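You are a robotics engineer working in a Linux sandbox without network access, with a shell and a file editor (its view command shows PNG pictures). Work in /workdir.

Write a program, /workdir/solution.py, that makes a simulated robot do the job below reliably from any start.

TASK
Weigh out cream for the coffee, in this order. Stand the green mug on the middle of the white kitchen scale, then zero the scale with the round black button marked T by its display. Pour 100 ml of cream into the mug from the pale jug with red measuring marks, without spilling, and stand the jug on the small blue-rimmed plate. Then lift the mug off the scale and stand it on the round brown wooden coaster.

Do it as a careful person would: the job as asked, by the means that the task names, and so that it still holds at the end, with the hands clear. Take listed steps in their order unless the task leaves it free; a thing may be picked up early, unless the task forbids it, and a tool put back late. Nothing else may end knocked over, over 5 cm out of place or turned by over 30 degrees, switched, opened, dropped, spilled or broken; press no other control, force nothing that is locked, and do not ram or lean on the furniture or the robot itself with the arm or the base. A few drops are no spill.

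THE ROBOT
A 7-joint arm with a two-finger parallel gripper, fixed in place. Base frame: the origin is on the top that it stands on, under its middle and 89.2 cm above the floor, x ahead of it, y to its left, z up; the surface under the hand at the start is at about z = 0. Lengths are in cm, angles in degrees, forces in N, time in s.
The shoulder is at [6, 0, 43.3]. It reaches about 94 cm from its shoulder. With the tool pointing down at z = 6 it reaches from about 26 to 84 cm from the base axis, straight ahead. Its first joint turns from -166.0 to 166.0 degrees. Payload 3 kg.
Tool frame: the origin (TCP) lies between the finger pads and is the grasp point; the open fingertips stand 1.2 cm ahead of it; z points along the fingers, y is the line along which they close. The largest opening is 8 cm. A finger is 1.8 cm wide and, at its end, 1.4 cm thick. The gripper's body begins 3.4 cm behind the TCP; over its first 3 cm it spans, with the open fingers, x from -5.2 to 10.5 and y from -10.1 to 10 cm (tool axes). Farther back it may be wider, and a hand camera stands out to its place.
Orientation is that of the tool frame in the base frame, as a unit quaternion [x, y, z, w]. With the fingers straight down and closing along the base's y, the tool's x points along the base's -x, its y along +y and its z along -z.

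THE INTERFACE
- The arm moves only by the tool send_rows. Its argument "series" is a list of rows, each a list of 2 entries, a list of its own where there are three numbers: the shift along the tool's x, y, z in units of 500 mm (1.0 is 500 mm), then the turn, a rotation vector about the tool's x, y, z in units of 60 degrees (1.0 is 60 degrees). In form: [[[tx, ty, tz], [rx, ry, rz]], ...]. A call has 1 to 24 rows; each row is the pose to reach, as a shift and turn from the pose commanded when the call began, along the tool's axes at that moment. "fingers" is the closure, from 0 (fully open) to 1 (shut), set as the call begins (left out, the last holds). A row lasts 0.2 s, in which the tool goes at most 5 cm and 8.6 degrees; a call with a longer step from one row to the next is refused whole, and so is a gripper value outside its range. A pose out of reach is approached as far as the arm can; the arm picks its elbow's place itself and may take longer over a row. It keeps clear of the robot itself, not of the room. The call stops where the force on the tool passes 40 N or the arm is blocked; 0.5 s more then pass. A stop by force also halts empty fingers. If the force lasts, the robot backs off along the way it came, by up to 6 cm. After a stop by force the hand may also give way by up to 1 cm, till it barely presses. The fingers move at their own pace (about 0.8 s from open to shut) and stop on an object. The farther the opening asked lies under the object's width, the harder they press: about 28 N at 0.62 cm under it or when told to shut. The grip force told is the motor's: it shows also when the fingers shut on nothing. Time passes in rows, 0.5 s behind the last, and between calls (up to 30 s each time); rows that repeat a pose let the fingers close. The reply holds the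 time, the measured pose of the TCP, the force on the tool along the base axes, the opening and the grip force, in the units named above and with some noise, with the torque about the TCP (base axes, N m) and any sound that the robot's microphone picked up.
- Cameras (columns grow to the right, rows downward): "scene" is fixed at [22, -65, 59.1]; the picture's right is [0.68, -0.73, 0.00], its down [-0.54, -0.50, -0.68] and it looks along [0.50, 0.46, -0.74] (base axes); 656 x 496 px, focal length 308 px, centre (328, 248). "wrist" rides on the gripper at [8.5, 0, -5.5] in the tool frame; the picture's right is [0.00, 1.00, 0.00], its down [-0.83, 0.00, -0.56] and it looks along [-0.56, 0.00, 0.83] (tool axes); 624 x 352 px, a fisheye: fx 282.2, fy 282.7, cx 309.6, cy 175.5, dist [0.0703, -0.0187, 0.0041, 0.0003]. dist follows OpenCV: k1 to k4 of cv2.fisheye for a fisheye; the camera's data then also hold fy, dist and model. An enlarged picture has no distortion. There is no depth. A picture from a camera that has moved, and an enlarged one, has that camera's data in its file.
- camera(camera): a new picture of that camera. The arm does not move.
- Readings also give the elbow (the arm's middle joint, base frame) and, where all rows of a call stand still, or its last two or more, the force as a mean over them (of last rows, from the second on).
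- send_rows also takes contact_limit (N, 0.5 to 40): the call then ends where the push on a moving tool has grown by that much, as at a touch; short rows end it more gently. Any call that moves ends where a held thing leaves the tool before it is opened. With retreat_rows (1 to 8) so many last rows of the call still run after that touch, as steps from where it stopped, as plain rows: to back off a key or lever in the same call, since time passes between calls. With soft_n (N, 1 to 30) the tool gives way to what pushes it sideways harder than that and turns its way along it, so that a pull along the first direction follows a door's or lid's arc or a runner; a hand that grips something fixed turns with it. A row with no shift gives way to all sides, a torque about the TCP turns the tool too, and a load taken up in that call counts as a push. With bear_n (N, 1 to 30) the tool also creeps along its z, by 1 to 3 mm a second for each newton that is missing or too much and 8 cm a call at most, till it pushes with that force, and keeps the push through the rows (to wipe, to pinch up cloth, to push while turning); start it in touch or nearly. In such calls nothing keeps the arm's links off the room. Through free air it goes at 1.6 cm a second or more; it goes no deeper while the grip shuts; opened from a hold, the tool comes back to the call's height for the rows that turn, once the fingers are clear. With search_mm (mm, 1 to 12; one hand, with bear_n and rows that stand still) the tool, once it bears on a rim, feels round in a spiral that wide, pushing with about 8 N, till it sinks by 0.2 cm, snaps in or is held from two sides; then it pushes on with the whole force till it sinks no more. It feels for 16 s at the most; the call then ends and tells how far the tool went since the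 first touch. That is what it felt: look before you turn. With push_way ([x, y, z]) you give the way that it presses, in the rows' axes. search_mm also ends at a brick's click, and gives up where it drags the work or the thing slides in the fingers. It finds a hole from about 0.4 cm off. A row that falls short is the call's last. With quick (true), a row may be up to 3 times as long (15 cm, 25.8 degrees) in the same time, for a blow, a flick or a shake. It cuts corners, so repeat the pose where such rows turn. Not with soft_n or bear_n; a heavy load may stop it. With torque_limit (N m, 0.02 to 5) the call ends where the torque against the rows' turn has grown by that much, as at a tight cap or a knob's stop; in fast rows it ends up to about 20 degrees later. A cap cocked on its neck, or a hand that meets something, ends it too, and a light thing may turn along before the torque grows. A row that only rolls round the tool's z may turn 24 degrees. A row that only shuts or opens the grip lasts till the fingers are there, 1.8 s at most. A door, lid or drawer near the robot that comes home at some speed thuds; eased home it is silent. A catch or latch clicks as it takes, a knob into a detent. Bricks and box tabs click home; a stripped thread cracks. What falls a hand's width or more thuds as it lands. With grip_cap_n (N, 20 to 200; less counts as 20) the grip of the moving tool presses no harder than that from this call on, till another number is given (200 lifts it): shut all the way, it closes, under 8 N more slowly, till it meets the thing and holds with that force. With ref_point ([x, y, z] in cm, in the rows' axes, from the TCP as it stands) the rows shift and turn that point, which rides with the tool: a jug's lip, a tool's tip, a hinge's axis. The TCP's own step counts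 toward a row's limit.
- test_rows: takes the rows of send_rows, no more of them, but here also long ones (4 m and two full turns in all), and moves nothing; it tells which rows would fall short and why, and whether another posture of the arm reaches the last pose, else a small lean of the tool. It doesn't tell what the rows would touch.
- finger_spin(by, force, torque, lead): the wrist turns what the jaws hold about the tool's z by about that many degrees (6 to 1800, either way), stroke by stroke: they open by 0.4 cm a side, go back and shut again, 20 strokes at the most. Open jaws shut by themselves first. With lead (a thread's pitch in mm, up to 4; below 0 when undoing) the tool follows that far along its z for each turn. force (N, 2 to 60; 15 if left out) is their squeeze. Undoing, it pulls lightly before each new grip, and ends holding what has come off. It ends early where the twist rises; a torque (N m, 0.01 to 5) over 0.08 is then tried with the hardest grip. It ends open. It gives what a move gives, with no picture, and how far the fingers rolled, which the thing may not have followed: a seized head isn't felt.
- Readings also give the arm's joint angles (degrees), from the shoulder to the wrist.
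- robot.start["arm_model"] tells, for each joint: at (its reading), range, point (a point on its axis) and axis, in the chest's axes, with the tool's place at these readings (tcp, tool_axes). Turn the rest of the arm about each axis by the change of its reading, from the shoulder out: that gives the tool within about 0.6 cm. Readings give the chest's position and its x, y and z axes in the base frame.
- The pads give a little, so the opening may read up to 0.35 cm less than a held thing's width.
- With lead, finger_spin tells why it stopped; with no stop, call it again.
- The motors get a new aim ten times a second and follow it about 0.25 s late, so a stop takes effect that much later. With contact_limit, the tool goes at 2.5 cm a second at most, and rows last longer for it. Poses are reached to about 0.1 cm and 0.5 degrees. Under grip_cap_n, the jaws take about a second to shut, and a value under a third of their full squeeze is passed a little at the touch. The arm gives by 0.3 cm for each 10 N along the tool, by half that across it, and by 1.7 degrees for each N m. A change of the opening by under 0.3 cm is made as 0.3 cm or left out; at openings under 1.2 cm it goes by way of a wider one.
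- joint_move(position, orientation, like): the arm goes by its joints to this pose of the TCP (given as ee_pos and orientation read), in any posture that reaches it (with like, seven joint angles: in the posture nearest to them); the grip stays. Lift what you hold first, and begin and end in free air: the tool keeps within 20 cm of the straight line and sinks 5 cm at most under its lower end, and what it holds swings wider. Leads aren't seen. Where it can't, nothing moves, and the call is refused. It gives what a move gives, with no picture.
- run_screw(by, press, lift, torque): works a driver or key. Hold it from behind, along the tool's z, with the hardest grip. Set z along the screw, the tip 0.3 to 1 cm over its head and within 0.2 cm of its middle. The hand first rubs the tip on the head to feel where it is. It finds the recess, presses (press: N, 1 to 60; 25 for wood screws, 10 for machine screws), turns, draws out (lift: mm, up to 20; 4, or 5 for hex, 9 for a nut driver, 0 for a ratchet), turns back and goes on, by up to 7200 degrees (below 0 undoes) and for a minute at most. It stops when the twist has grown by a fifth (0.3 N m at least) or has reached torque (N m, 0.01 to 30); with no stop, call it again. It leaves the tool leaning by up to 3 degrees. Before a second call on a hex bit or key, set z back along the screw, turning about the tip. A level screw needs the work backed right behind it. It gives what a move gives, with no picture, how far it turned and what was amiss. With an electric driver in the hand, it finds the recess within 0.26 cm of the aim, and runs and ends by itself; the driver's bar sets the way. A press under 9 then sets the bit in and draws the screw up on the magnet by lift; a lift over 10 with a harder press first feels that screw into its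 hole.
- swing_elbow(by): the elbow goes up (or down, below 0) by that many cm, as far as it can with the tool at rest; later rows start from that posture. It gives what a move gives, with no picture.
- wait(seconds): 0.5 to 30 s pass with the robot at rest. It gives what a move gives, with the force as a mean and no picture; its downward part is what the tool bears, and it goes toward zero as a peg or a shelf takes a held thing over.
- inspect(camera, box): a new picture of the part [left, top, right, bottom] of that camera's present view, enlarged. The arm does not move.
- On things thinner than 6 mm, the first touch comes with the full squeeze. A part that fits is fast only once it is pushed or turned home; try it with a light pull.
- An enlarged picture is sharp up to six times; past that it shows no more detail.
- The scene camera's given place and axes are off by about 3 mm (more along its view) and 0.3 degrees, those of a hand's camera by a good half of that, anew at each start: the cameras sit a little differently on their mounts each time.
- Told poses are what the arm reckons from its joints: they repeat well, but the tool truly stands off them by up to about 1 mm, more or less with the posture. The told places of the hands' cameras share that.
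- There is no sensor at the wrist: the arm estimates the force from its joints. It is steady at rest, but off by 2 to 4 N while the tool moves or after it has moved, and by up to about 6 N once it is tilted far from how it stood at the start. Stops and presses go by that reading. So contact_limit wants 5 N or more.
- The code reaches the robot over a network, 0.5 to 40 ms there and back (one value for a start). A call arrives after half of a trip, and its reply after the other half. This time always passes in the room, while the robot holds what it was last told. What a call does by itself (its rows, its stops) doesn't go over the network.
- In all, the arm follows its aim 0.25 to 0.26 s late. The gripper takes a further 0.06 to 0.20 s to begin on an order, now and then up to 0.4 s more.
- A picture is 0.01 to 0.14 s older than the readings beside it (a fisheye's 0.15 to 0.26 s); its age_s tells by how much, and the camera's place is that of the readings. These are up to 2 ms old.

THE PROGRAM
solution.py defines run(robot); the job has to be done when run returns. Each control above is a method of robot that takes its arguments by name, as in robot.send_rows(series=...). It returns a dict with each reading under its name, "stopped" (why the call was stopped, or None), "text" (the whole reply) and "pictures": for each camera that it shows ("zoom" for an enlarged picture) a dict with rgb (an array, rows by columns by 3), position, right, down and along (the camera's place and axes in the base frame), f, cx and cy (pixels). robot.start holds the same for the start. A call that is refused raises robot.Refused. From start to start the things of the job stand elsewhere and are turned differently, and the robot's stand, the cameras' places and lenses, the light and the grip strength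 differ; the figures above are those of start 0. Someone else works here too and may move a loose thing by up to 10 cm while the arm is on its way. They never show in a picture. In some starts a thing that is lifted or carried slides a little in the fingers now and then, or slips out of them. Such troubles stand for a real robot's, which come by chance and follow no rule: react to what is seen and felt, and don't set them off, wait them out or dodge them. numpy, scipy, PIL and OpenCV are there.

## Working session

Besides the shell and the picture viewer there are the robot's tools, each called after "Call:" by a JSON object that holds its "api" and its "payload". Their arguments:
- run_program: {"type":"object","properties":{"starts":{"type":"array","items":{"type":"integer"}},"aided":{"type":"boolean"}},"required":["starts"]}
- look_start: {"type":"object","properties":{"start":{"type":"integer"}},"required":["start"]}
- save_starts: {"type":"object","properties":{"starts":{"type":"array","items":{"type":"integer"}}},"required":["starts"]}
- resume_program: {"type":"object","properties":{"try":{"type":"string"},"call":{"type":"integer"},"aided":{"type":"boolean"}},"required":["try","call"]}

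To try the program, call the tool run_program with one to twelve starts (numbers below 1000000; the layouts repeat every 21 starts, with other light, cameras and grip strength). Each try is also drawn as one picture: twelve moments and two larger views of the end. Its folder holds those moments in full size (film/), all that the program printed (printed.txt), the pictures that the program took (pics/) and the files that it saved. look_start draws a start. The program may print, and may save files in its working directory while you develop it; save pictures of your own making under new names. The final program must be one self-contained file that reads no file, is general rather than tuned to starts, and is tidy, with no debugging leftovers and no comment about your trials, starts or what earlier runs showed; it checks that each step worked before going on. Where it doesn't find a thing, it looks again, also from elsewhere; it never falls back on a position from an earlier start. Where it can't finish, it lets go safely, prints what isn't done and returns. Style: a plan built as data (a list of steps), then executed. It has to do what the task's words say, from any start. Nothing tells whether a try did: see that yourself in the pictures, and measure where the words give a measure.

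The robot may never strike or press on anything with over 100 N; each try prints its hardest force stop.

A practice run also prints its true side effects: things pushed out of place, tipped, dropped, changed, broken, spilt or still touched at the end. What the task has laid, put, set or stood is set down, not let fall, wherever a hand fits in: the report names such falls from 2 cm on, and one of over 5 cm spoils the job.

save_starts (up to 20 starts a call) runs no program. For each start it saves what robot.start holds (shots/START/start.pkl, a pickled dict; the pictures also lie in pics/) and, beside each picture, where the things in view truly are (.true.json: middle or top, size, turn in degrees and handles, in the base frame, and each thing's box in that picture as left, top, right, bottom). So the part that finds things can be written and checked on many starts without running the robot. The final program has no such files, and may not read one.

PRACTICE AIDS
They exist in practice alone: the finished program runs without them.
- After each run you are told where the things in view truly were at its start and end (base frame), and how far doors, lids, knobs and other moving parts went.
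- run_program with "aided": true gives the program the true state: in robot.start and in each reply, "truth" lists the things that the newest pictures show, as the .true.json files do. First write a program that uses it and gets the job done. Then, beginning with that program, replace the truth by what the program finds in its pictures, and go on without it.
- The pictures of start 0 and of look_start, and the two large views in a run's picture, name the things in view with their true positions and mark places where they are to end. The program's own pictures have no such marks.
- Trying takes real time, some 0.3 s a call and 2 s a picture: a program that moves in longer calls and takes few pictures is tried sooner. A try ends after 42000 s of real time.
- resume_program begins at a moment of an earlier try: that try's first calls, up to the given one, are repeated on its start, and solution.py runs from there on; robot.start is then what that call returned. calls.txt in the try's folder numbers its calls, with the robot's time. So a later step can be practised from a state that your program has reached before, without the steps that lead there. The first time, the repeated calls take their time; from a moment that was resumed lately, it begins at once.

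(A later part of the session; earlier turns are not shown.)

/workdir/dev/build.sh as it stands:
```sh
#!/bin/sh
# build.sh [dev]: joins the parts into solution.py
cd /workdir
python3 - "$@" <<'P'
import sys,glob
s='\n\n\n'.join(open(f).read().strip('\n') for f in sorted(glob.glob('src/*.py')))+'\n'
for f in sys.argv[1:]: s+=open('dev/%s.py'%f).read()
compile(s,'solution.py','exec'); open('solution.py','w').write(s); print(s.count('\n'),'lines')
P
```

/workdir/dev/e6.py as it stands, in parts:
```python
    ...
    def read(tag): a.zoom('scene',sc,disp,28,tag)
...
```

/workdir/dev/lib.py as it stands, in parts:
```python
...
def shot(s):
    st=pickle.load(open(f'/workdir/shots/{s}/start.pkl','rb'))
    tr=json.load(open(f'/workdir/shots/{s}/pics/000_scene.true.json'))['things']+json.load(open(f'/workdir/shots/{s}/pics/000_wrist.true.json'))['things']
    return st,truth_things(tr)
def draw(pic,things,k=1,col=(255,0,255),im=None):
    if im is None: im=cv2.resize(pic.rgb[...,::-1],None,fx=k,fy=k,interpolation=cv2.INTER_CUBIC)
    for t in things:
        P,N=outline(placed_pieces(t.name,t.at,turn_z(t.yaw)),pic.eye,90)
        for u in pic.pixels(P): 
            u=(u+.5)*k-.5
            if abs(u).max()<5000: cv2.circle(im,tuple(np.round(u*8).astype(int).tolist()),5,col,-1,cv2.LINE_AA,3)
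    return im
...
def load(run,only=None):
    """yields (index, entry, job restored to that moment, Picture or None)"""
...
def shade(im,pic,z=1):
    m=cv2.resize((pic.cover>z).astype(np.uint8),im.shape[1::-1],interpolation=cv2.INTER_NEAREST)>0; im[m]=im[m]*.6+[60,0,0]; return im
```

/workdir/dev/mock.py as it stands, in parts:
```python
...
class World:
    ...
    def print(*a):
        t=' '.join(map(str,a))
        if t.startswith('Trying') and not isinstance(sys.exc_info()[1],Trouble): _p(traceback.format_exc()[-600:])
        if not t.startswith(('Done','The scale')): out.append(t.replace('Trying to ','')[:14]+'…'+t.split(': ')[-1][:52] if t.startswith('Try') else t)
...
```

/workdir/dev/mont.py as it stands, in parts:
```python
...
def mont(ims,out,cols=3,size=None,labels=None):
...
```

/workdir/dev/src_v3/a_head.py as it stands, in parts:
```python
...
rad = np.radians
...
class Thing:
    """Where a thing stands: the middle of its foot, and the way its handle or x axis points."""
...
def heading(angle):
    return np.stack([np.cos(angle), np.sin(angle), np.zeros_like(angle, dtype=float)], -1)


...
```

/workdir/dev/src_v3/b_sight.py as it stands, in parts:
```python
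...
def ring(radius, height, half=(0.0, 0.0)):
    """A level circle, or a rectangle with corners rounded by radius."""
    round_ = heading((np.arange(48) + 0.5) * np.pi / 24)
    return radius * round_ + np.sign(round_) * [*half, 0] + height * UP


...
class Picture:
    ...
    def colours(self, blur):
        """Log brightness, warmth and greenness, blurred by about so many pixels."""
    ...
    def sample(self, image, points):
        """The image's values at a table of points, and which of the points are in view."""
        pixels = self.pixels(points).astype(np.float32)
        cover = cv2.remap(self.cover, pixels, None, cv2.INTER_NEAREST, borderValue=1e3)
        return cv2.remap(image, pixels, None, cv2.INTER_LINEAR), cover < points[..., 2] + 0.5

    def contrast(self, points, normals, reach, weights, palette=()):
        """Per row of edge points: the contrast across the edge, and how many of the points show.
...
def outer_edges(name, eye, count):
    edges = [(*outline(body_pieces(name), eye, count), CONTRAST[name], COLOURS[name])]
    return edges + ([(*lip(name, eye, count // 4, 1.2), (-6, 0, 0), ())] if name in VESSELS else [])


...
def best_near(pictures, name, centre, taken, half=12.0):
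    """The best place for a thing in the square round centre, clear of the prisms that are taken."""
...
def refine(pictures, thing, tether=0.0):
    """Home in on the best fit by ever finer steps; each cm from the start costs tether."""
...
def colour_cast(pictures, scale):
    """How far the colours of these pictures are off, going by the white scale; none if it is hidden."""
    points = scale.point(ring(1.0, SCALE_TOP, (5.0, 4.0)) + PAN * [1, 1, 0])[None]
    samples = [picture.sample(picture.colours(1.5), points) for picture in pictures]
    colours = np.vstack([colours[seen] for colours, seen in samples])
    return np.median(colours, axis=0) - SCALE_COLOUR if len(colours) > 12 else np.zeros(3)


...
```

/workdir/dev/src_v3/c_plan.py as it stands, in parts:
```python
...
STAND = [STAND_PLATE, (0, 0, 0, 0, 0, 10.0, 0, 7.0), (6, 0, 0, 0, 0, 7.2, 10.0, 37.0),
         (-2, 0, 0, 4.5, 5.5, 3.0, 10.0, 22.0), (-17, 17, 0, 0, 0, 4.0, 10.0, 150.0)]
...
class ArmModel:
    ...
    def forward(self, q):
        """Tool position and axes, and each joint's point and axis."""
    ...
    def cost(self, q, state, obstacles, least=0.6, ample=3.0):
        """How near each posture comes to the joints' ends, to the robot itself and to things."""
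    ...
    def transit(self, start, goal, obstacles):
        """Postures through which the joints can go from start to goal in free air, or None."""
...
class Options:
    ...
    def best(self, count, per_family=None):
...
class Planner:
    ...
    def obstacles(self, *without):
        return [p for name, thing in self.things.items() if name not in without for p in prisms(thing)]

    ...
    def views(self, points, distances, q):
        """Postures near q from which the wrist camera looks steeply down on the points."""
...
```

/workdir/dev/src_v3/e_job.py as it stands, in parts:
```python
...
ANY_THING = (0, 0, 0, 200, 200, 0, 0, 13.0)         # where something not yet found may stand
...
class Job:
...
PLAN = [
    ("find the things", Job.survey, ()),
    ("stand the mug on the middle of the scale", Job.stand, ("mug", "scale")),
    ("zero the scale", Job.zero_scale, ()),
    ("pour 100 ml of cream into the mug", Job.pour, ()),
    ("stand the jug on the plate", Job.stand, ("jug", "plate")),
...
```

View /workdir/dev/m.png

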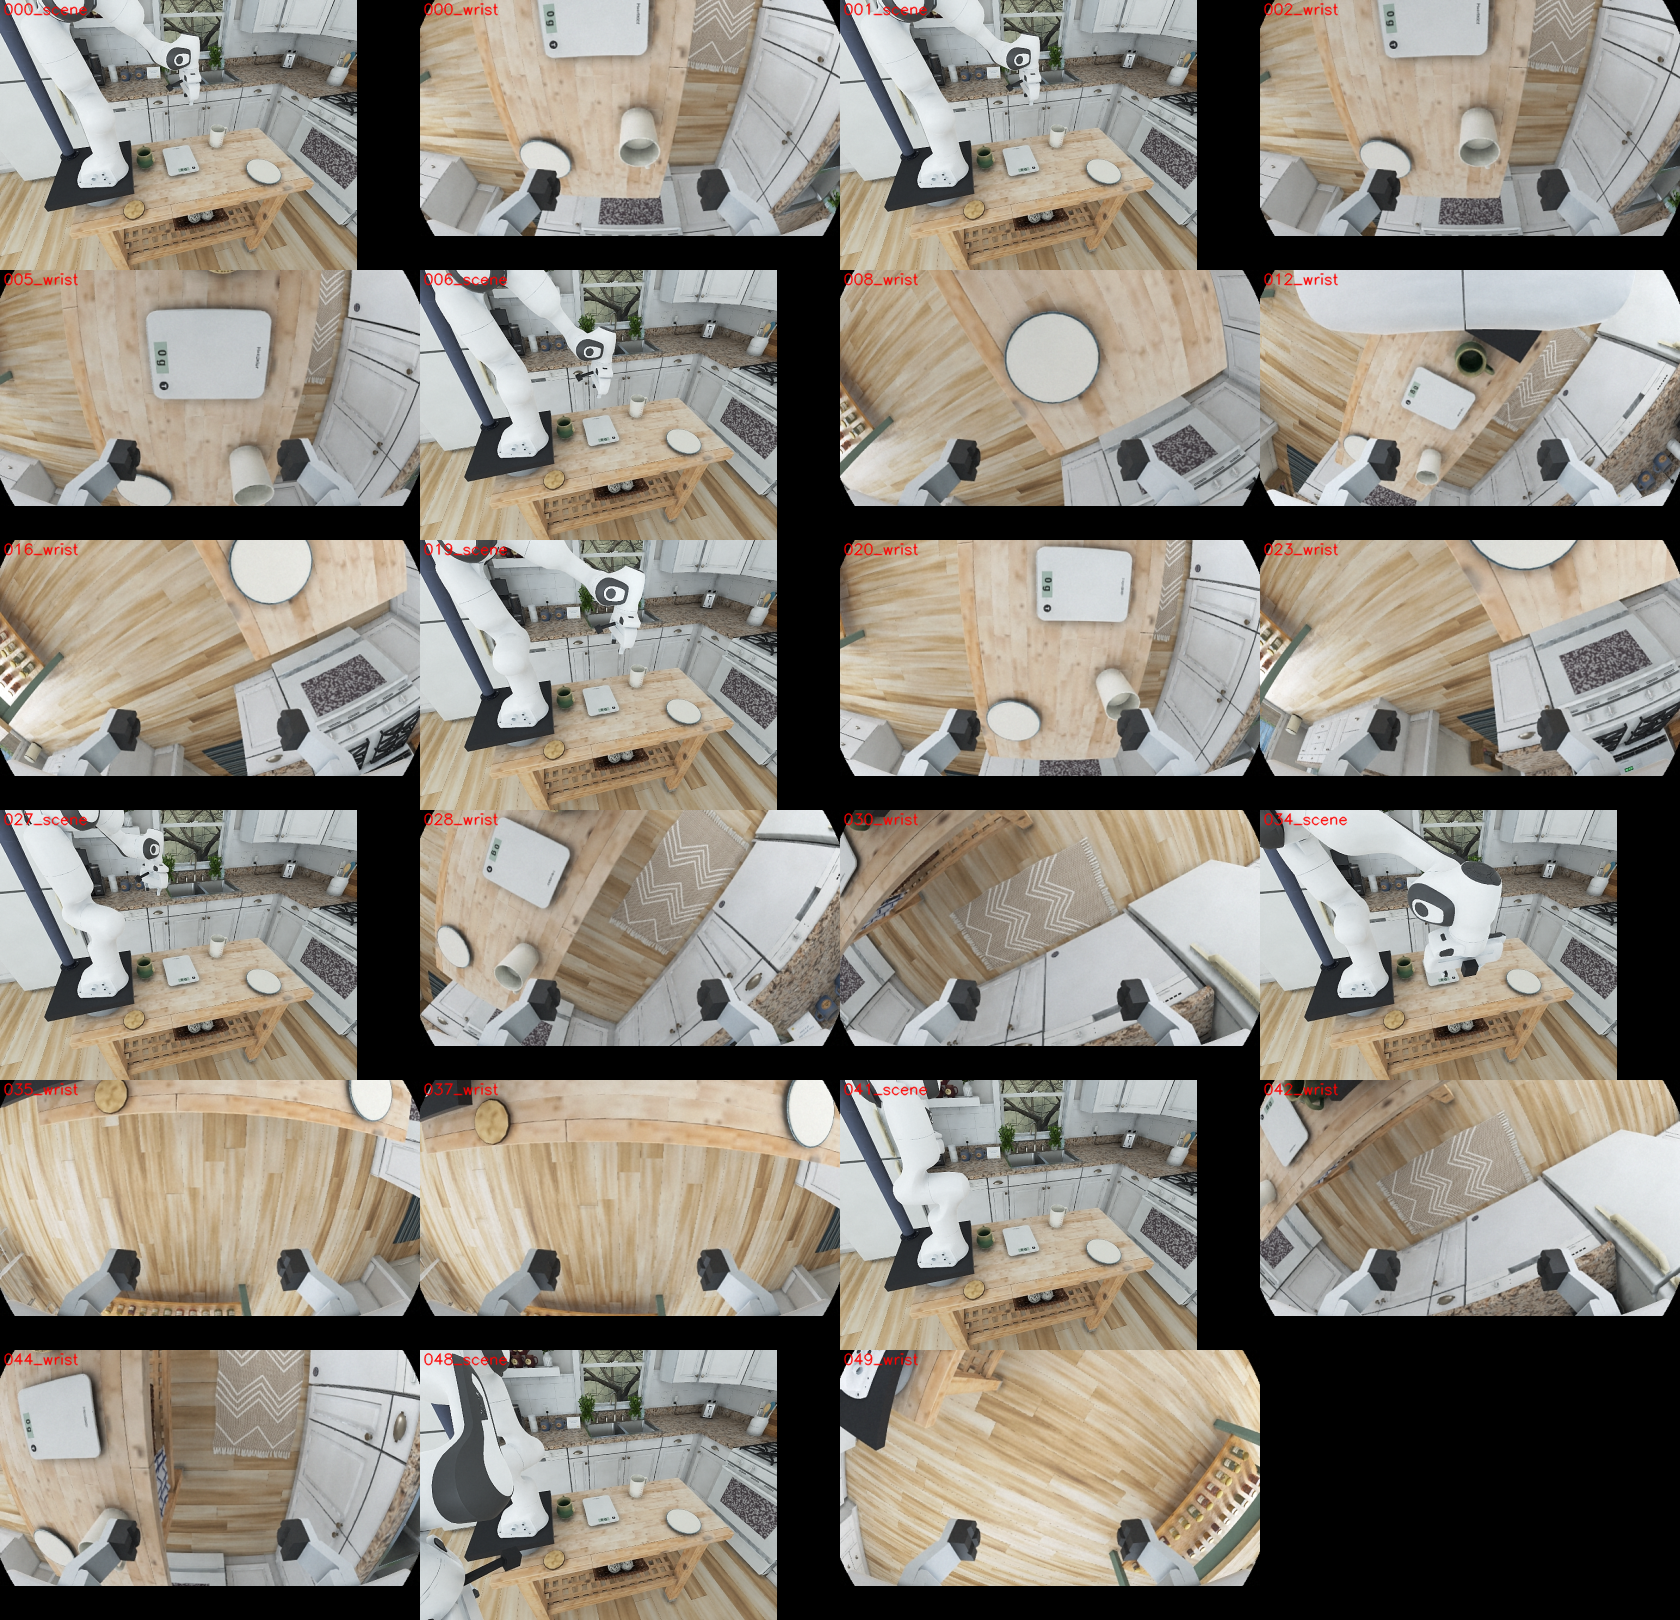

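View /workdir/dev/m2.png

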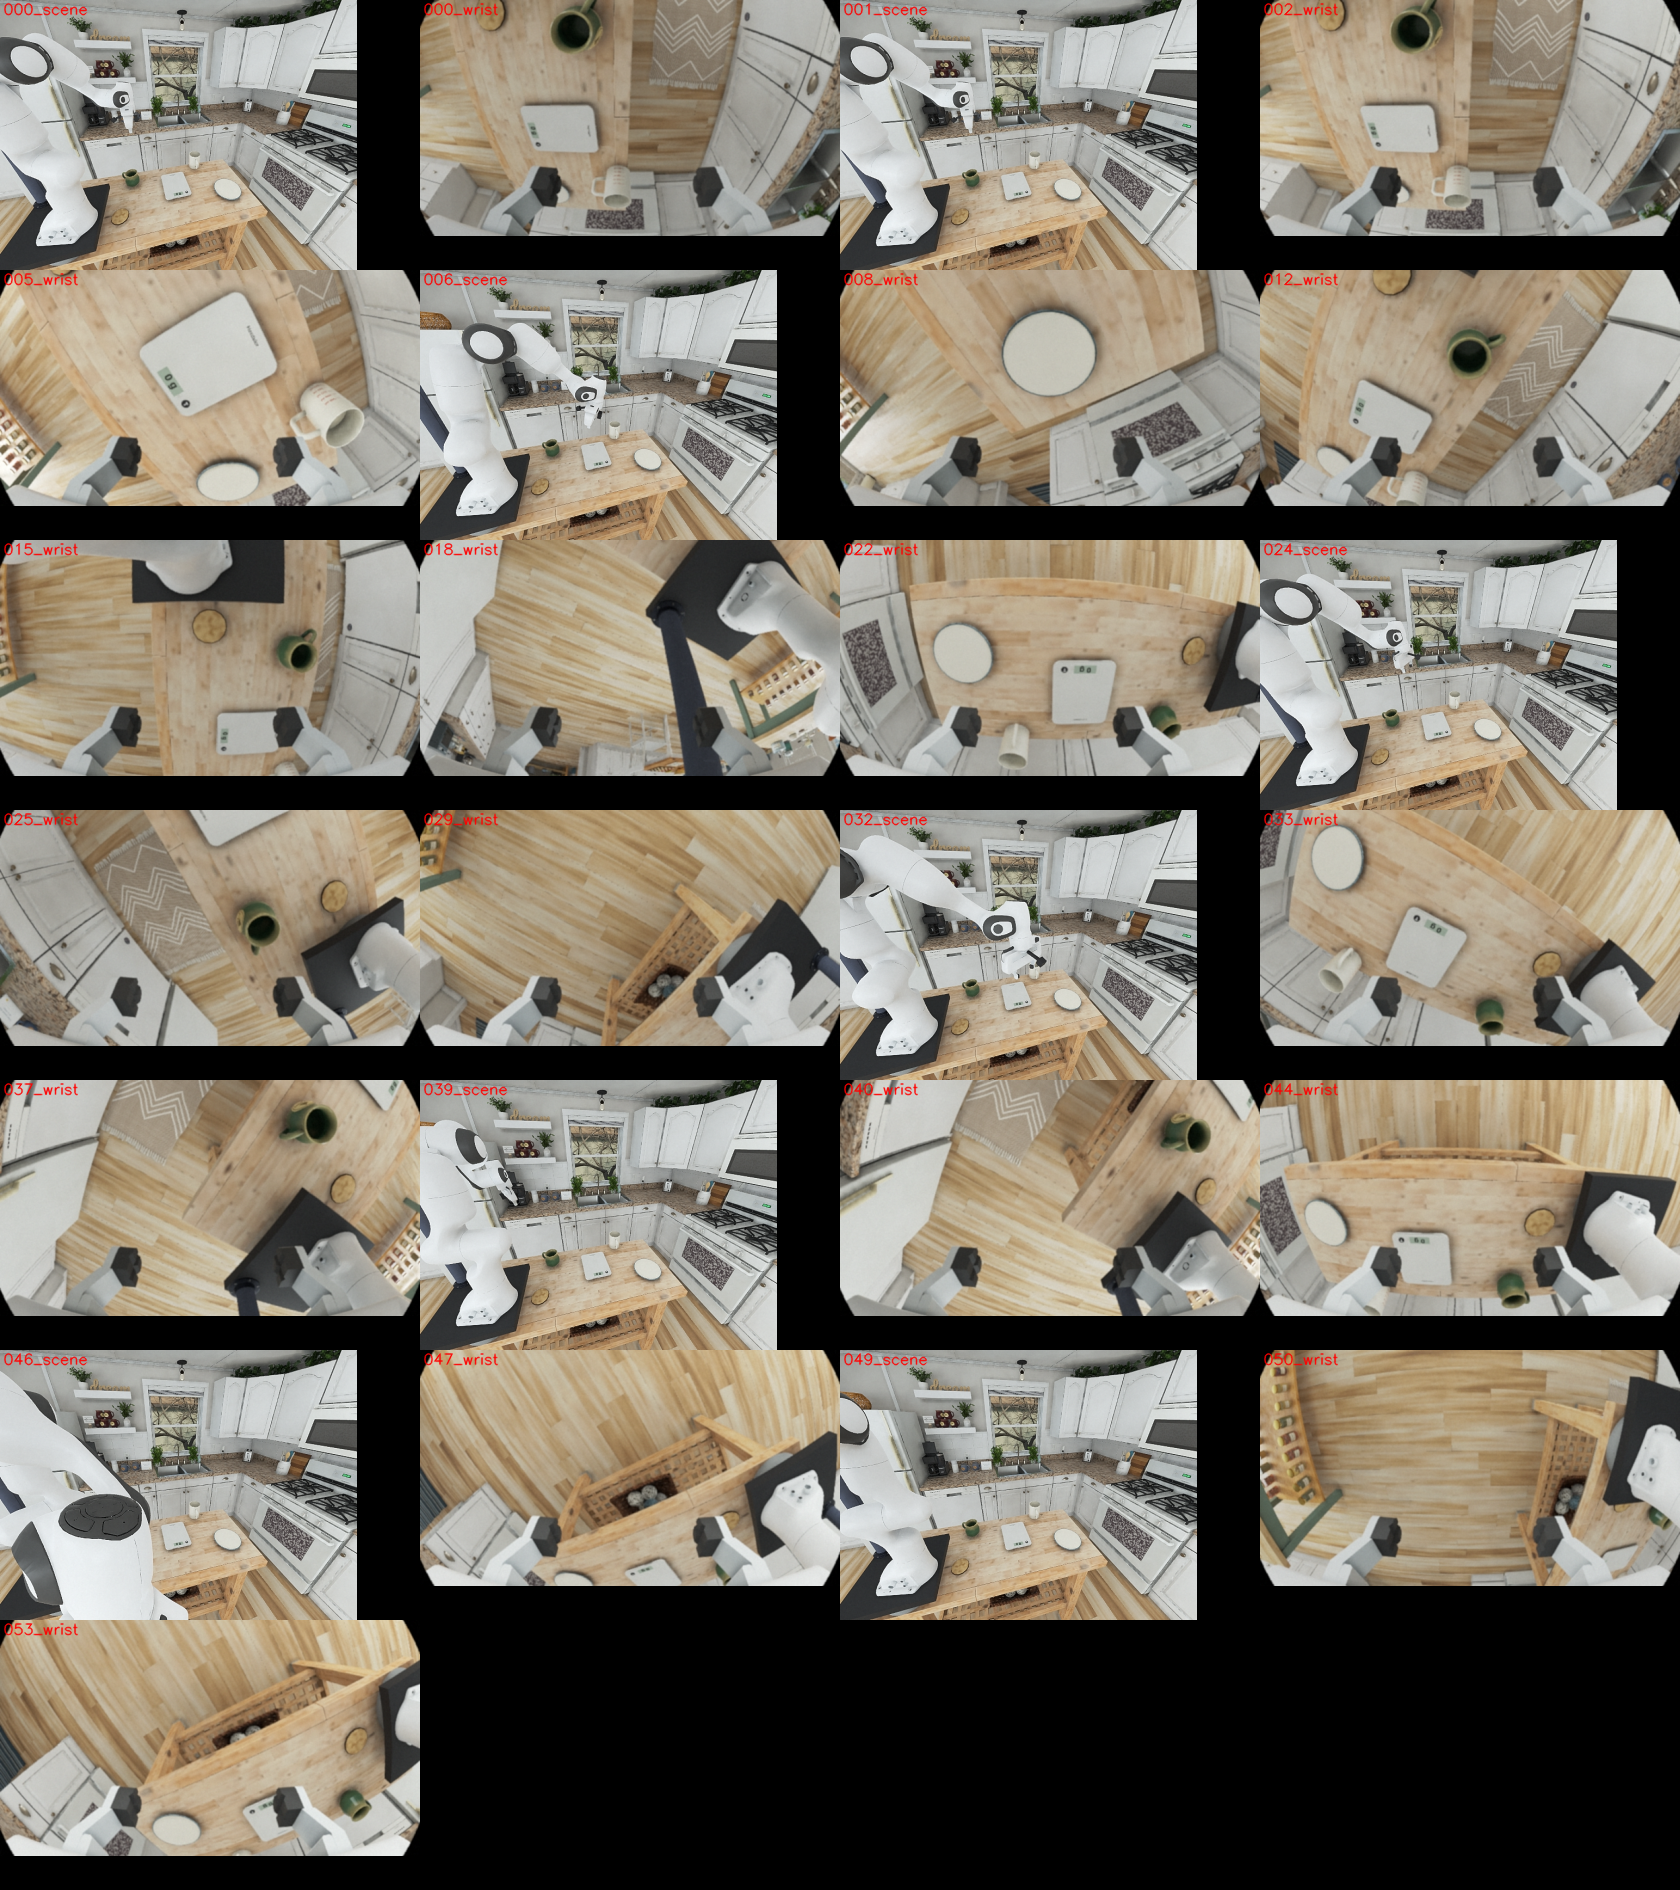

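```bash
cd /workdir && cat > dev/t27.py <<'E'
exec(open('/workdir/dev/lib.py').read())
def pics(d):
    for f in sorted(glob.glob(d+'/pics/*.png')):
        j=json.load(open(f[:-3]+'json')); j['rgb']=cv2.imread(f)[...,::-1].copy(); yield os.path.basename(f)[:-4],Picture(j)
for s,n,at,scale in [(271,'coaster',[13.5,-16.4,0],Thing('scale',np.array([40.7,8.3,0]),0)),(275,'jug',np.array([75.9,32.8,0])-2.15*heading(rad(-97)),Thing('scale',np.array([56,18.3,0]),0))]:
    P=list(pics('/workdir/runs/025_start%d'%s)); at=np.array(at,float)
    cw=colour_cast([P[4][1]],scale); cs=colour_cast([P[2][1],P[5][1]],scale); print(s,'cast',cw.round(2),cs.round(2))
    for nm,p in P:
        p.cast=np.float32(cw if 'wrist' in nm else cs)
        b=best_near([p],n,at,STAND[1:2],2.0); r=refine([p],b)
        parts=[]
        for points,normals,w,pal in outer_edges(n,p.eye-at,32):
            c,sn=p.contrast((at+points)[None],normals[None],1.0,w,pal); c2,_=p.contrast((at+points)[None],normals[None],1.0,w,()); parts.append((round(float(c[0]),1),round(float(c2[0]),1),int(sn[0])))
        col,seen=p.sample(p.colours(1.5),(at+[0,0,.8 if n=='coaster' else 5])[None,None])
        if parts[0][2]: print(' ',nm,'coarse %.2f fine %.2f'%(b.score,r.score),parts,(col[0,0]-p.cast).round(2))
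E
OPENBLAS_NUM_THREADS=1 python3 dev/t27.py; cat dev/bench.py | head -60; ls shots | wc -l
```

```text
271 cast [ 0.04 -0.03 -0.01] [ 0.05 -0.03  0.01]
  000_scene coarse 0.76 fine 0.80 [(26.8, 26.8, 32)] [5.07 0.48 0.18]
  001_scene coarse 0.76 fine 0.80 [(27.1, 27.1, 32)] [5.08 0.48 0.18]
  006_scene coarse 0.76 fine 0.80 [(27.1, 27.1, 32)] [5.07 0.48 0.18]
  012_wrist coarse -0.87 fine -0.88 [(-32.0, 0.0, 32)] [ 5.36 -0.02  0.01]
  019_scene coarse 0.76 fine 0.81 [(26.6, 26.6, 32)] [5.07 0.48 0.18]
  027_scene coarse 0.76 fine 0.80 [(26.8, 26.8, 32)] [5.09 0.48 0.19]
  034_scene coarse 0.76 fine 0.80 [(26.8, 26.8, 32)] [5.07 0.48 0.18]
  035_wrist coarse 0.68 fine 0.73 [(18.4, 18.4, 23)] [4.99 0.57 0.21]
  037_wrist coarse 0.75 fine 0.72 [(27.0, 27.0, 32)] [5.   0.54 0.2 ]
  041_scene coarse 0.76 fine 0.80 [(26.9, 26.9, 32)] [5.08 0.48 0.18]
  048_scene coarse 0.76 fine 0.80 [(27.1, 27.1, 32)] [5.06 0.49 0.18]
275 cast [0.07 0.02 0.01] [ 0.06 -0.    0.01]
  000_scene coarse 0.29 fine 0.70 [(4.3, 4.3, 32), (7.6, 7.6, 8)] [5.31 0.04 0.04]
  000_wrist coarse 0.47 fine 0.55 [(13.5, 13.5, 32), (7.3, 7.3, 8)] [5.06 0.11 0.03]
  001_scene coarse 0.30 fine 0.70 [(4.5, 4.5, 32), (7.6, 7.6, 8)] [5.31 0.04 0.04]
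  002_wrist coarse 0.47 fine 0.53 [(13.7, 13.7, 32), (7.2, 7.2, 8)] [5.13 0.11 0.02]
  005_wrist coarse 0.56 fine 0.58 [(18.2, 18.2, 32), (6.2, 6.2, 8)] [5.33 0.03 0.03]
  006_scene coarse 0.29 fine 0.72 [(4.1, 4.1, 32), (7.7, 7.7, 8)] [5.31 0.04 0.04]
  012_wrist coarse 0.56 fine 0.63 [(12.8, 12.8, 23), (4.8, 4.8, 5)] [5.16 0.08 0.01]
  015_wrist coarse 0.65 fine 0.50 [(9.7, 9.7, 12), (0.0, 0.0, 0)] [-0.07 -0.02 -0.01]
  022_wrist coarse 0.25 fine 0.56 [(2.7, 2.7, 32), (7.5, 7.5, 8)] [5.21 0.04 0.04]
  024_scene coarse 0.30 fine 0.71 [(4.3, 4.3, 32), (7.7, 7.7, 8)] [5.32 0.04 0.03]
  032_scene coarse 0.31 fine 0.19 [(4.8, 10.8, 32), (1.1, 1.1, 8)] [5.3  0.04 0.04]
  033_wrist coarse 0.27 fine 0.56 [(4.2, 4.2, 32), (7.5, 7.5, 8)] [5.17 0.05 0.05]
  039_scene coarse 0.29 fine 0.70 [(4.1, 4.1, 32), (7.6, 7.6, 8)] [5.31 0.04 0.03]
  044_wrist coarse 0.14 fine 0.25 [(-2.8, -1.8, 26), (5.8, 5.8, 8)] [5.27 0.01 0.03]
  046_scene coarse 0.29 fine 0.70 [(4.0, 4.0, 32), (7.6, 7.6, 8)] [5.31 0.04 0.04]
  049_scene coarse 0.29 fine 0.70 [(4.3, 4.3, 32), (7.6, 7.6, 8)] [5.31 0.04 0.04]
  050_wrist coarse 0.34 fine 0.25 [(5.6, 5.6, 17), (0.0, 0.0, 0)] [ 5.32 -0.03  0.  ]
  053_wrist coarse 0.61 fine 0.51 [(7.9, 7.9, 9), (0.0, 0.0, 0)] [-0.07 -0.02 -0.01]
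"""bench.py kinds [patch file]"""
exec(open('/workdir/dev/lib.py').read())
for a in sys.argv[2:]:
    if a.endswith('.py'): exec(open(a).read())
from collections import defaultdict
RUNS=[a for a in sys.argv[2:] if not a.endswith('.py')] or ['12:0']+['14:%d'%s for s in (1,2,4,5,6,7,8,9,10,13,19,20)]
if len(RUNS)==1 and ':' not in RUNS[0]: RUNS=['%s:%s'%(RUNS[0],d.split('start')[1]) for d in sorted(glob.glob('/workdir/runs/%03d_start*'%int(RUNS[0])))]
kinds=sys.argv[1]; R=defaultdict(list)
def gazed(pic,T,names):
    def off(n): u=pic.pixels(T[n].at+3*UP); return np.linalg.norm(u-pic.centre)
    n=min(names,key=off); return n if off(n)<70 else None
def fix(T):
    for n,t in T.items():
        if n in VESSELS and t.at[2]>2.2: T[n]=None
    return {n:t for n,t in T.items() if t}
for run in RUNS:
    seq=[]; seen=0; done=False
    for i,e,j,pic in load(run,lambda i,e:e['call']=='camera'):
        T=fix(e['T']); st=e['stack']; tag='%s/%d'%(run,i)
        if 'c' in kinds and e['cam']=='wrist' and 'look_closely' in st:
            n=gazed(pic,T,T); c=pic.eye+pic.axes[:,2]*(-pic.eye[2]/pic.axes[2,2])
            if n in('scale','plate','coaster'):
                for v in VESSELS:
                    if v in T and apart(T[v].at,T[n].at)<6: n=v
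            if n:
                sh=j.showing(n,[pic]); f=j.spot(n,sh,T[n].at+[3,-2,0]); g=facing(sh[0],f)
                R['close '+n+(' up' if T[n].at[2]>.5 else '')].append((f.score,apart(f.at,T[n].at),abs(np.degrees(wrap(g.yaw-T[n].yaw))) if n not in DISCS else 0,tag))
            for m in FOOTPRINT:
                if 'survey' in st and (m not in T or apart(T[m].at,c)>24):
                    f=j.spot(m,j.showing(m,[pic]),c)
                    if m not in T or apart(f.at,T[m].at)>2: R['false '+m].append((-f.score,0,0,tag))
        if 'p' in kinds and e['cam']=='wrist' and 'pick_up' in st and not j.hold and T:
            n=min([v for v in VESSELS if v in T],key=lambda v:apart(T[v].at,j.arm.p))
            if apart(T[n].at,j.things[n].at)<1:
                f=refine(j.showing(n,[pic]),replace(T[n],at=j.things[n].at+[.3,-.3,0]),.15); R['pin %s %s'%(n,'low' if j.arm.p[2]-T[n].at[2]<VESSELS[n].height+4 else 'high')].append((f.score,apart(f.at,T[n].at),0,tag))
        if 'p' in kinds and e['cam']=='wrist' and j.hold and 'check_grip' in st:
            for n in ('scale','plate','coaster'):
                if n in T and apart(T[n].at,j.hold.key[:3])<6:
                    f=refine(j.showing(n,[pic]),replace(T[n],at=j.things[n].at+[.3,-.3,0]),.15); R['hover '+n].append((f.score,apart(f.top,T[n].top),0,tag))
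        if 'p' in kinds and e['cam']=='wrist' and j.hold and 'check_grip' in st and 'pour' in st and apart(T['mug'].at,j.hold.key[:3])<12:
            for n in ('mug','scale'):
                f=refine(j.showing(n,[pic]),j.things[n],.15); R['pour '+n].append((f.score,apart(f.at,T[n].at),0,tag))
        if 'p' in kinds and e['cam']=='wrist' and j.hold and 'check_grip' in st:
            for n in ('scale','plate','coaster','mug'):
                if n in T and n!=j.hold.name and apart(T[n].at,j.hold.key[:3])<(12 if n=='mug' else 6):
                    for k in range(3):
                        f=refine(j.showing(n,[pic]),replace(T[n],at=T[n].at+7*heading(k*2.1)),.15); R['gone '+n].append((-f.score,0,0,tag))
        if 'g' in kinds and 'survey' in st and not done:
            if 'coaster' in j.things and len(seq)>=6:
                done=True; _,T0=shot(int(run.split(':')[1])%21); T0={**T0,**T}
                all_=dict(j.things)
                for n,k in (('scale',2),('plate',3),('mug',4),('coaster',5),('jug',6)):
                    j.things.clear(); j.things.update({m:t for m,t in all_.items() if m in ('scale','plate','mug','coaster')[:k-2]})
                    G=j.guesses(n,seq[:k]); rank=[r for r,f in enumerate(G) if apart(f,T0[n].at)<8]
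                    R['global '+n].append((-rank[0] if rank else -9,0,len(G),run))
            seq.append(pic)
for k,v in sorted(R.items()):
    a=np.array([x[:3] for x in v]); v.sort()
    print('%-16s n=%-3d score min %.2f p10 %.2f med %.2f | err med %.2f max %.2f | 3rd max %.2f | worst'%(k,len(v),a[:,0].min(),np.percentile(a[:,0],10),np.median(a[:,0]),np.median(a[:,1]),a[:,1].max(),a[:,2].max()),' '.join('%s(%.2f,%.1f)'%(x[3],x[0],x[1]) for x in v[:3]),'| maxerr',max(v,key=lambda x:x[1])[3],'| yaw',[(x[3],round(x[2])) for x in v if x[2]>15 and not k.startswith('glo')])
78
```

```bash
cd /workdir && cat > dev/surv.py <<'E'

# ---- practice: the survey alone ----
PLAN[:]=PLAN[:1]
_guesses=Job.guesses
def guesses(s,n,p):
    t0=time.process_time(); g=_guesses(s,n,p); print('   guesses',n,len(p),[tuple(a[:2].round().tolist()) for a in g[:4]],'true',TRUTH[n].at[:2].round() if n in TRUTH else None,'cpu %.1f'%(time.process_time()-t0)); return g
Job.guesses=guesses
_view=Job.view
def view(s,points,*a):
    r=_view(s,points,*a)
    if not r: print('   NO VIEW',points.mean(0).round(),'q',np.degrees(s.arm.q).round())
    return r
Job.view=view
E
sh dev/build.sh hooks surv
```

```text
1848 lines
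```

Call:
{"api": "run_program", "payload": {"starts": [271,275], "aided": true}}

```text
start 271: the program ran to its end; ended at 37 s after 15 calls; force stops 0; side effects: none; picture: runs/026_start271/film.png
truly, at the start (base frame, cm): green mug middle [21.4, 12.1, 4.9], turned 89.0 degrees; kitchen scale pan top [40.7, 10.1, 1.8], turned 0.0 degrees; kitchen scale tare button middle [46.2, -0.3, 1.9], slid to -0.0 (shut 0.0, open 0.2); pitcher of cream middle [69.1, 18.4, 6.0], turned 18.0 degrees; used side plate middle [81.6, -11.3, 1.0], turned -7.0 degrees; birch coaster middle [13.5, -16.4, 0.4], turned -157.0 degrees; kitchen scale middle [40.7, 8.3, 0.9], turned 0.0 degrees
truly, at the end (base frame, cm): green mug middle [21.4, 12.1, 4.9], turned 89.0 degrees; kitchen scale pan top [40.7, 10.1, 1.8], turned 0.0 degrees; kitchen scale tare button middle [46.2, -0.3, 1.9], slid to -0.0 (shut 0.0, open 0.2); pitcher of cream middle [69.1, 18.4, 6.0], turned 18.0 degrees; used side plate middle [81.6, -11.3, 1.0], turned -7.0 degrees; birch coaster middle [13.5, -16.4, 0.4], turned -157.0 degrees
truly, parts that move: kitchen scale tare button slides from 0 (shut) to 2 (open) mm: -0 at the start, -0 to -0 on the way, -0 at the end
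   real 73 s, cpu 18 s, sim 37 s, calls 15

start 275: the program ran to its end; ended at 47 s after 22 calls; force stops 0; side effects: none; picture: runs/026_start275/film.png
truly, at the start (base frame, cm): green mug middle [26.1, 29.2, 4.9], turned 148.0 degrees; kitchen scale pan top [56.0, 20.1, 1.8], turned 0.0 degrees; kitchen scale tare button middle [61.5, 9.7, 1.9], slid to -0.0 (shut 0.0, open 0.2); pitcher of cream middle [75.9, 32.8, 6.0], turned -97.0 degrees; used side plate middle [88.7, 5.6, 1.0], turned 90.0 degrees; birch coaster middle [21.2, 4.7, 0.4], turned -30.0 degrees
truly, at the end (base frame, cm): green mug middle [26.1, 29.2, 4.9], turned 148.0 degrees; kitchen scale pan top [56.0, 20.1, 1.8], turned 0.0 degrees; kitchen scale tare button middle [61.5, 9.7, 1.9], slid to -0.0 (shut 0.0, open 0.2); pitcher of cream middle [75.9, 32.8, 6.0], turned -97.0 degrees; used side plate middle [88.7, 5.6, 1.0], turned 90.0 degrees; birch coaster middle [21.2, 4.7, 0.4], turned -30.0 degrees
truly, parts that move: kitchen scale tare button slides from 0 (shut) to 2 (open) mm: -0 at the start, -0 to -0 on the way, -0 at the end
   real 92 s, cpu 21 s, sim 47 s, calls 22
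```

```bash
cd /workdir && cp dev/solution_024.py solution.py; cat runs/026_start271/notes.txt; echo; cat runs/026_start275/notes.txt; echo; OPENBLAS_NUM_THREADS=1 python3 - <<'E'
exec(open('/workdir/dev/lib.py').read())
ims=[];lab=[]
for i,e,j,pic in load('26:271'):
    ims.append(shade(draw(pic,e['T'].values()),pic)); lab.append(str(i))
mont(ims,'/workdir/dev/m.png',3,(520,330),lab)
E
```

```text
   guesses scale 2 [(41.0, 8.0), (17.0, -47.0), (84.0, -15.0), (-32.0, -21.0)] true [41.  8.] cpu 8.8
   look scale True 0.74 err 0.09 dz 0.0 yaw 0 t 10.2
   guesses plate 4 [(81.0, -12.0), (82.0, -13.0)] true [ 82. -11.] cpu 1.1
   look plate True 0.88 err 0.14 dz 0.0 yaw 0 t 15.2
   guesses mug 5 [(21.0, 9.0)] true [21. 10.] cpu 1.8
   look mug True 0.68 err 0.19 dz 0.0 yaw -1 t 22.2
   guesses coaster 6 [(13.0, -17.0), (12.0, -17.0)] true [ 14. -16.] cpu 1.7
   look coaster True 0.64 err 0.15 dz 0.0 yaw 0 t 29.5
   guesses jug 7 [(67.0, 17.0)] true [67. 18.] cpu 2.5
   look jug True 0.73 err 0.35 dz 0.0 yaw 2 t 36.7
Done: find the things.
   real 73 s, cpu 18 s, sim 37 s, calls 15
   guesses scale 2 [(56.0, 18.0), (-20.0, 10.0), (-20.0, 20.0), (93.0, 2.0)] true [56. 18.] cpu 8.8
   look scale True 0.80 err 0.33 dz 0.0 yaw 0 t 11.0
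   guesses plate 4 [(89.0, 5.0)] true [89.  6.] cpu 1.2
   look plate True 0.82 err 0.19 dz 0.0 yaw 0 t 15.2
   guesses mug 5 [(28.0, 28.0)] true [28. 28.] cpu 1.7
   look mug True 0.75 err 0.27 dz 0.0 yaw 0 t 21.2
   guesses coaster 6 [(22.0, 4.0)] true [21.  5.] cpu 1.6
   look coaster True 0.67 err 0.46 dz 0.0 yaw 0 t 24.9
   guesses jug 7 [(-27.0, 26.0), (76.0, 34.0)] true [76. 35.] cpu 2.5
   look jug False [-27.  26.   0.] t 32.2
   guesses jug 1 [(73.0, -18.0), (70.0, -4.0)] true [76. 35.] cpu 0.4
   look jug False [ 73. -18.   0.] t 37.9
   guesses jug 8 [(77.0, 35.0)] true [76. 35.] cpu 2.8
   look jug True 0.71 err 0.14 dz 0.0 yaw -3 t 46.7
Done: find the things.
   real 92 s, cpu 21 s, sim 47 s, calls 22
```

View /workdir/dev/m.png

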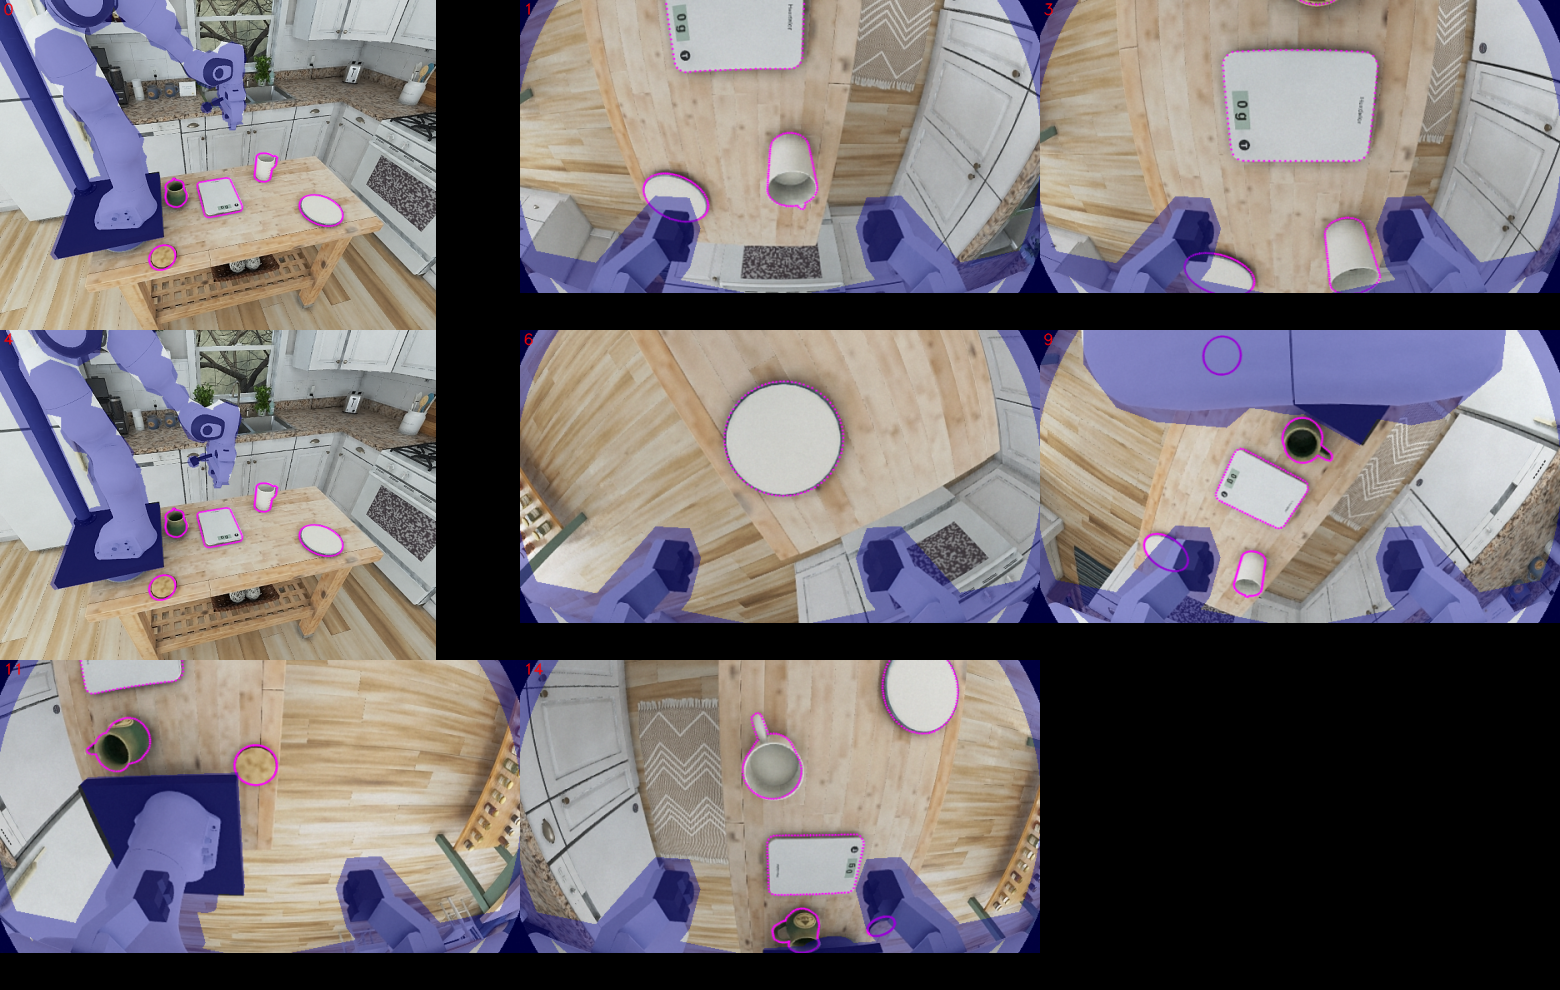

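```bash
cd /workdir && cat > dev/t28.py <<'E'
exec(open('/workdir/dev/lib.py').read())
st,L=pickle.load(open('/workdir/runs/026_start271/log.pkl','rb'))
things={n:Thing(**t) for n,t in L[10]['things'].items()}
for i,e,j,pic in load('26:271',lambda i,e:i==9):
    j.things.update(things); print(list(j.things),np.degrees(j.arm.q).round(),j.arm.p,pic.eye)
    print('failed run eye',json.load(open('/workdir/runs/025_start271/pics/012_wrist.json'))['position'])
    obst=j.planner.obstacles()+[ANY_THING]
    print('cost here',j.arm.model.cost(j.arm.q[None],j.arm.model.forward(j.arm.q[None]),obst,1.5,7.0))
    for at in [(13,-17),(14,-17),(13,-16),(14,-16),(12,-17),(12,-16),(14,-15),(13,-15)]:
        at=np.array([*at,0.]); o=j.planner.views(at+ring(4.6,2.5)[::6],(34,42,50),j.arm.q); b=o.best(12)
        print(at[:2],len(o),b.cost[:3].round(1),[int(j.arm.model.transit(j.arm.q,g,obst) is not None) for g in b.first_q])
E
OPENBLAS_NUM_THREADS=1 python3 dev/t28.py; cat runs/025_start271/printed.txt; grep -c . runs/025_start271/calls.txt; python3 - <<'E'
import json
for k in ('016','023','030','037','044'):
    j=json.load(open(f'/workdir/runs/025_start271/pics/{k}_wrist.json')); import numpy as np
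    e=np.array(j['position']);a=np.array(j['along']); print(k,e,(e-a*e[2]/a[2]).round())
E
```

```text
['scale', 'plate', 'mug'] [ 31. -80.  -0. 157.   0. 113.   1.] [15.45  5.78 51.48] [ 9.01  2.09 58.37]
failed run eye [9.11, 2.09, 58.36]
cost here [0.]
[ 13. -17.] 81 [2.  2.  2.1] [0, 0, 1, 0, 1, 0, 0, 0, 0, 0, 1, 0]
[ 14. -17.] 85 [2. 2. 2.] [0, 0, 0, 1, 1, 0, 0, 0, 0, 0, 0, 1]
[ 13. -16.] 71 [2.  2.1 2.2] [0, 0, 1, 0, 0, 1, 1, 1, 1, 1, 1, 1]
[ 14. -16.] 71 [2.1 2.1 2.1] [0, 1, 0, 1, 0, 0, 0, 1, 1, 1, 1, 1]
[ 12. -17.] 80 [2.  2.  2.3] [0, 0, 0, 0, 0, 0, 0, 0, 0, 1, 0, 0]
[ 12. -16.] 67 [2.  2.1 2.3] [0, 0, 0, 0, 1, 1, 1, 1, 1, 0, 1, 0]
[ 14. -15.] 61 [2.1 2.2 2.3] [1, 0, 0, 1, 1, 1, 1, 1, 1, 0, 1, 1]
[ 13. -15.] 58 [2.1 2.3 2.5] [0, 0, 1, 1, 1, 1, 1, 1, 0, 1, 1, 1]
Trying to find the things: the coaster is not to be seen standing anywhere.
Not done: find the things; stand the mug on the middle of the scale; zero the scale; pour 100 ml of cream into the mug; stand the jug on the plate; stand the mug on the coaster; see that all is as it should be.
43
016 [ 72.03 -20.84  40.24] [ 96. -34.   0.]
023 [ 76.91 -17.61  29.36] [103. -33.   0.]
030 [-5.71 42.87 35.22] [ 2. 57.  0.]
037 [ 41.01 -17.66  35.14] [ 41. -33.   0.]
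044 [36.58 41.06 35.2 ] [52. 41.  0.]
```

```bash
cd /workdir && nproc && free -g | head -2 && cat > dev/gdata.py <<'E'
# collects the survey pictures of all logged runs
exec(open('/workdir/dev/lib.py').read())
os.makedirs('/tmp/g',exist_ok=True); n=0
for d in sorted(glob.glob('/workdir/runs/0*_start*')):
    r=os.path.basename(d); k=int(r[:3]); s=int(r[9:])
    if k<14 or not os.path.exists(d+'/log.pkl') or os.path.exists(f'/tmp/g/{k}_{s}.pkl'): continue
    try:
        seq=[];T={}
        for i,e,j,pic in load(f'{k}:{s}',lambda i,e:'survey' in e['stack'] and e['call']=='camera'):
            seq.append(pic); T=e['T']
        T={**shot(s%21)[1],**T}
        if len(seq)<7 or len(T)<5: continue
        cw=colour_cast([seq[2]],T['scale']); cs=colour_cast([p for p in seq[:4] if p.fisheye is None],T['scale'])
        for p in seq: p.cast=np.float32(cs if p.fisheye is None else cw); p.blurred={}
        pickle.dump(([vars(p) for p in seq[:7]],{n:vars(t) for n,t in T.items()}),open(f'/tmp/g/{k}_{s}.pkl','wb')); n+=1
    except Exception as ex: print(r,repr(ex)[:100])
print(n)
E
OPENBLAS_NUM_THREADS=1 python3 dev/gdata.py; ls /tmp/g | tr '\n' ' '
```

```text
2
               total        used        free      shared  buff/cache   available
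Mem:               3           0           3           0           0           3
42
14_1.pkl 14_10.pkl 14_13.pkl 14_19.pkl 14_2.pkl 14_20.pkl 14_4.pkl 14_5.pkl 14_6.pkl 14_7.pkl 14_8.pkl 14_9.pkl 18_44.pkl 18_48.pkl 18_49.pkl 18_52.pkl 18_53.pkl 18_54.pkl 18_55.pkl 18_56.pkl 18_57.pkl 18_58.pkl 18_59.pkl 18_60.pkl 22_210.pkl 22_232.pkl 22_233.pkl 22_236.pkl 22_238.pkl 22_239.pkl 22_240.pkl 22_242.pkl 23_231.pkl 23_235.pkl 23_237.pkl 23_241.pkl 23_243.pkl 23_244.pkl 23_246.pkl 23_247.pkl 26_271.pkl 26_275.pkl 
```

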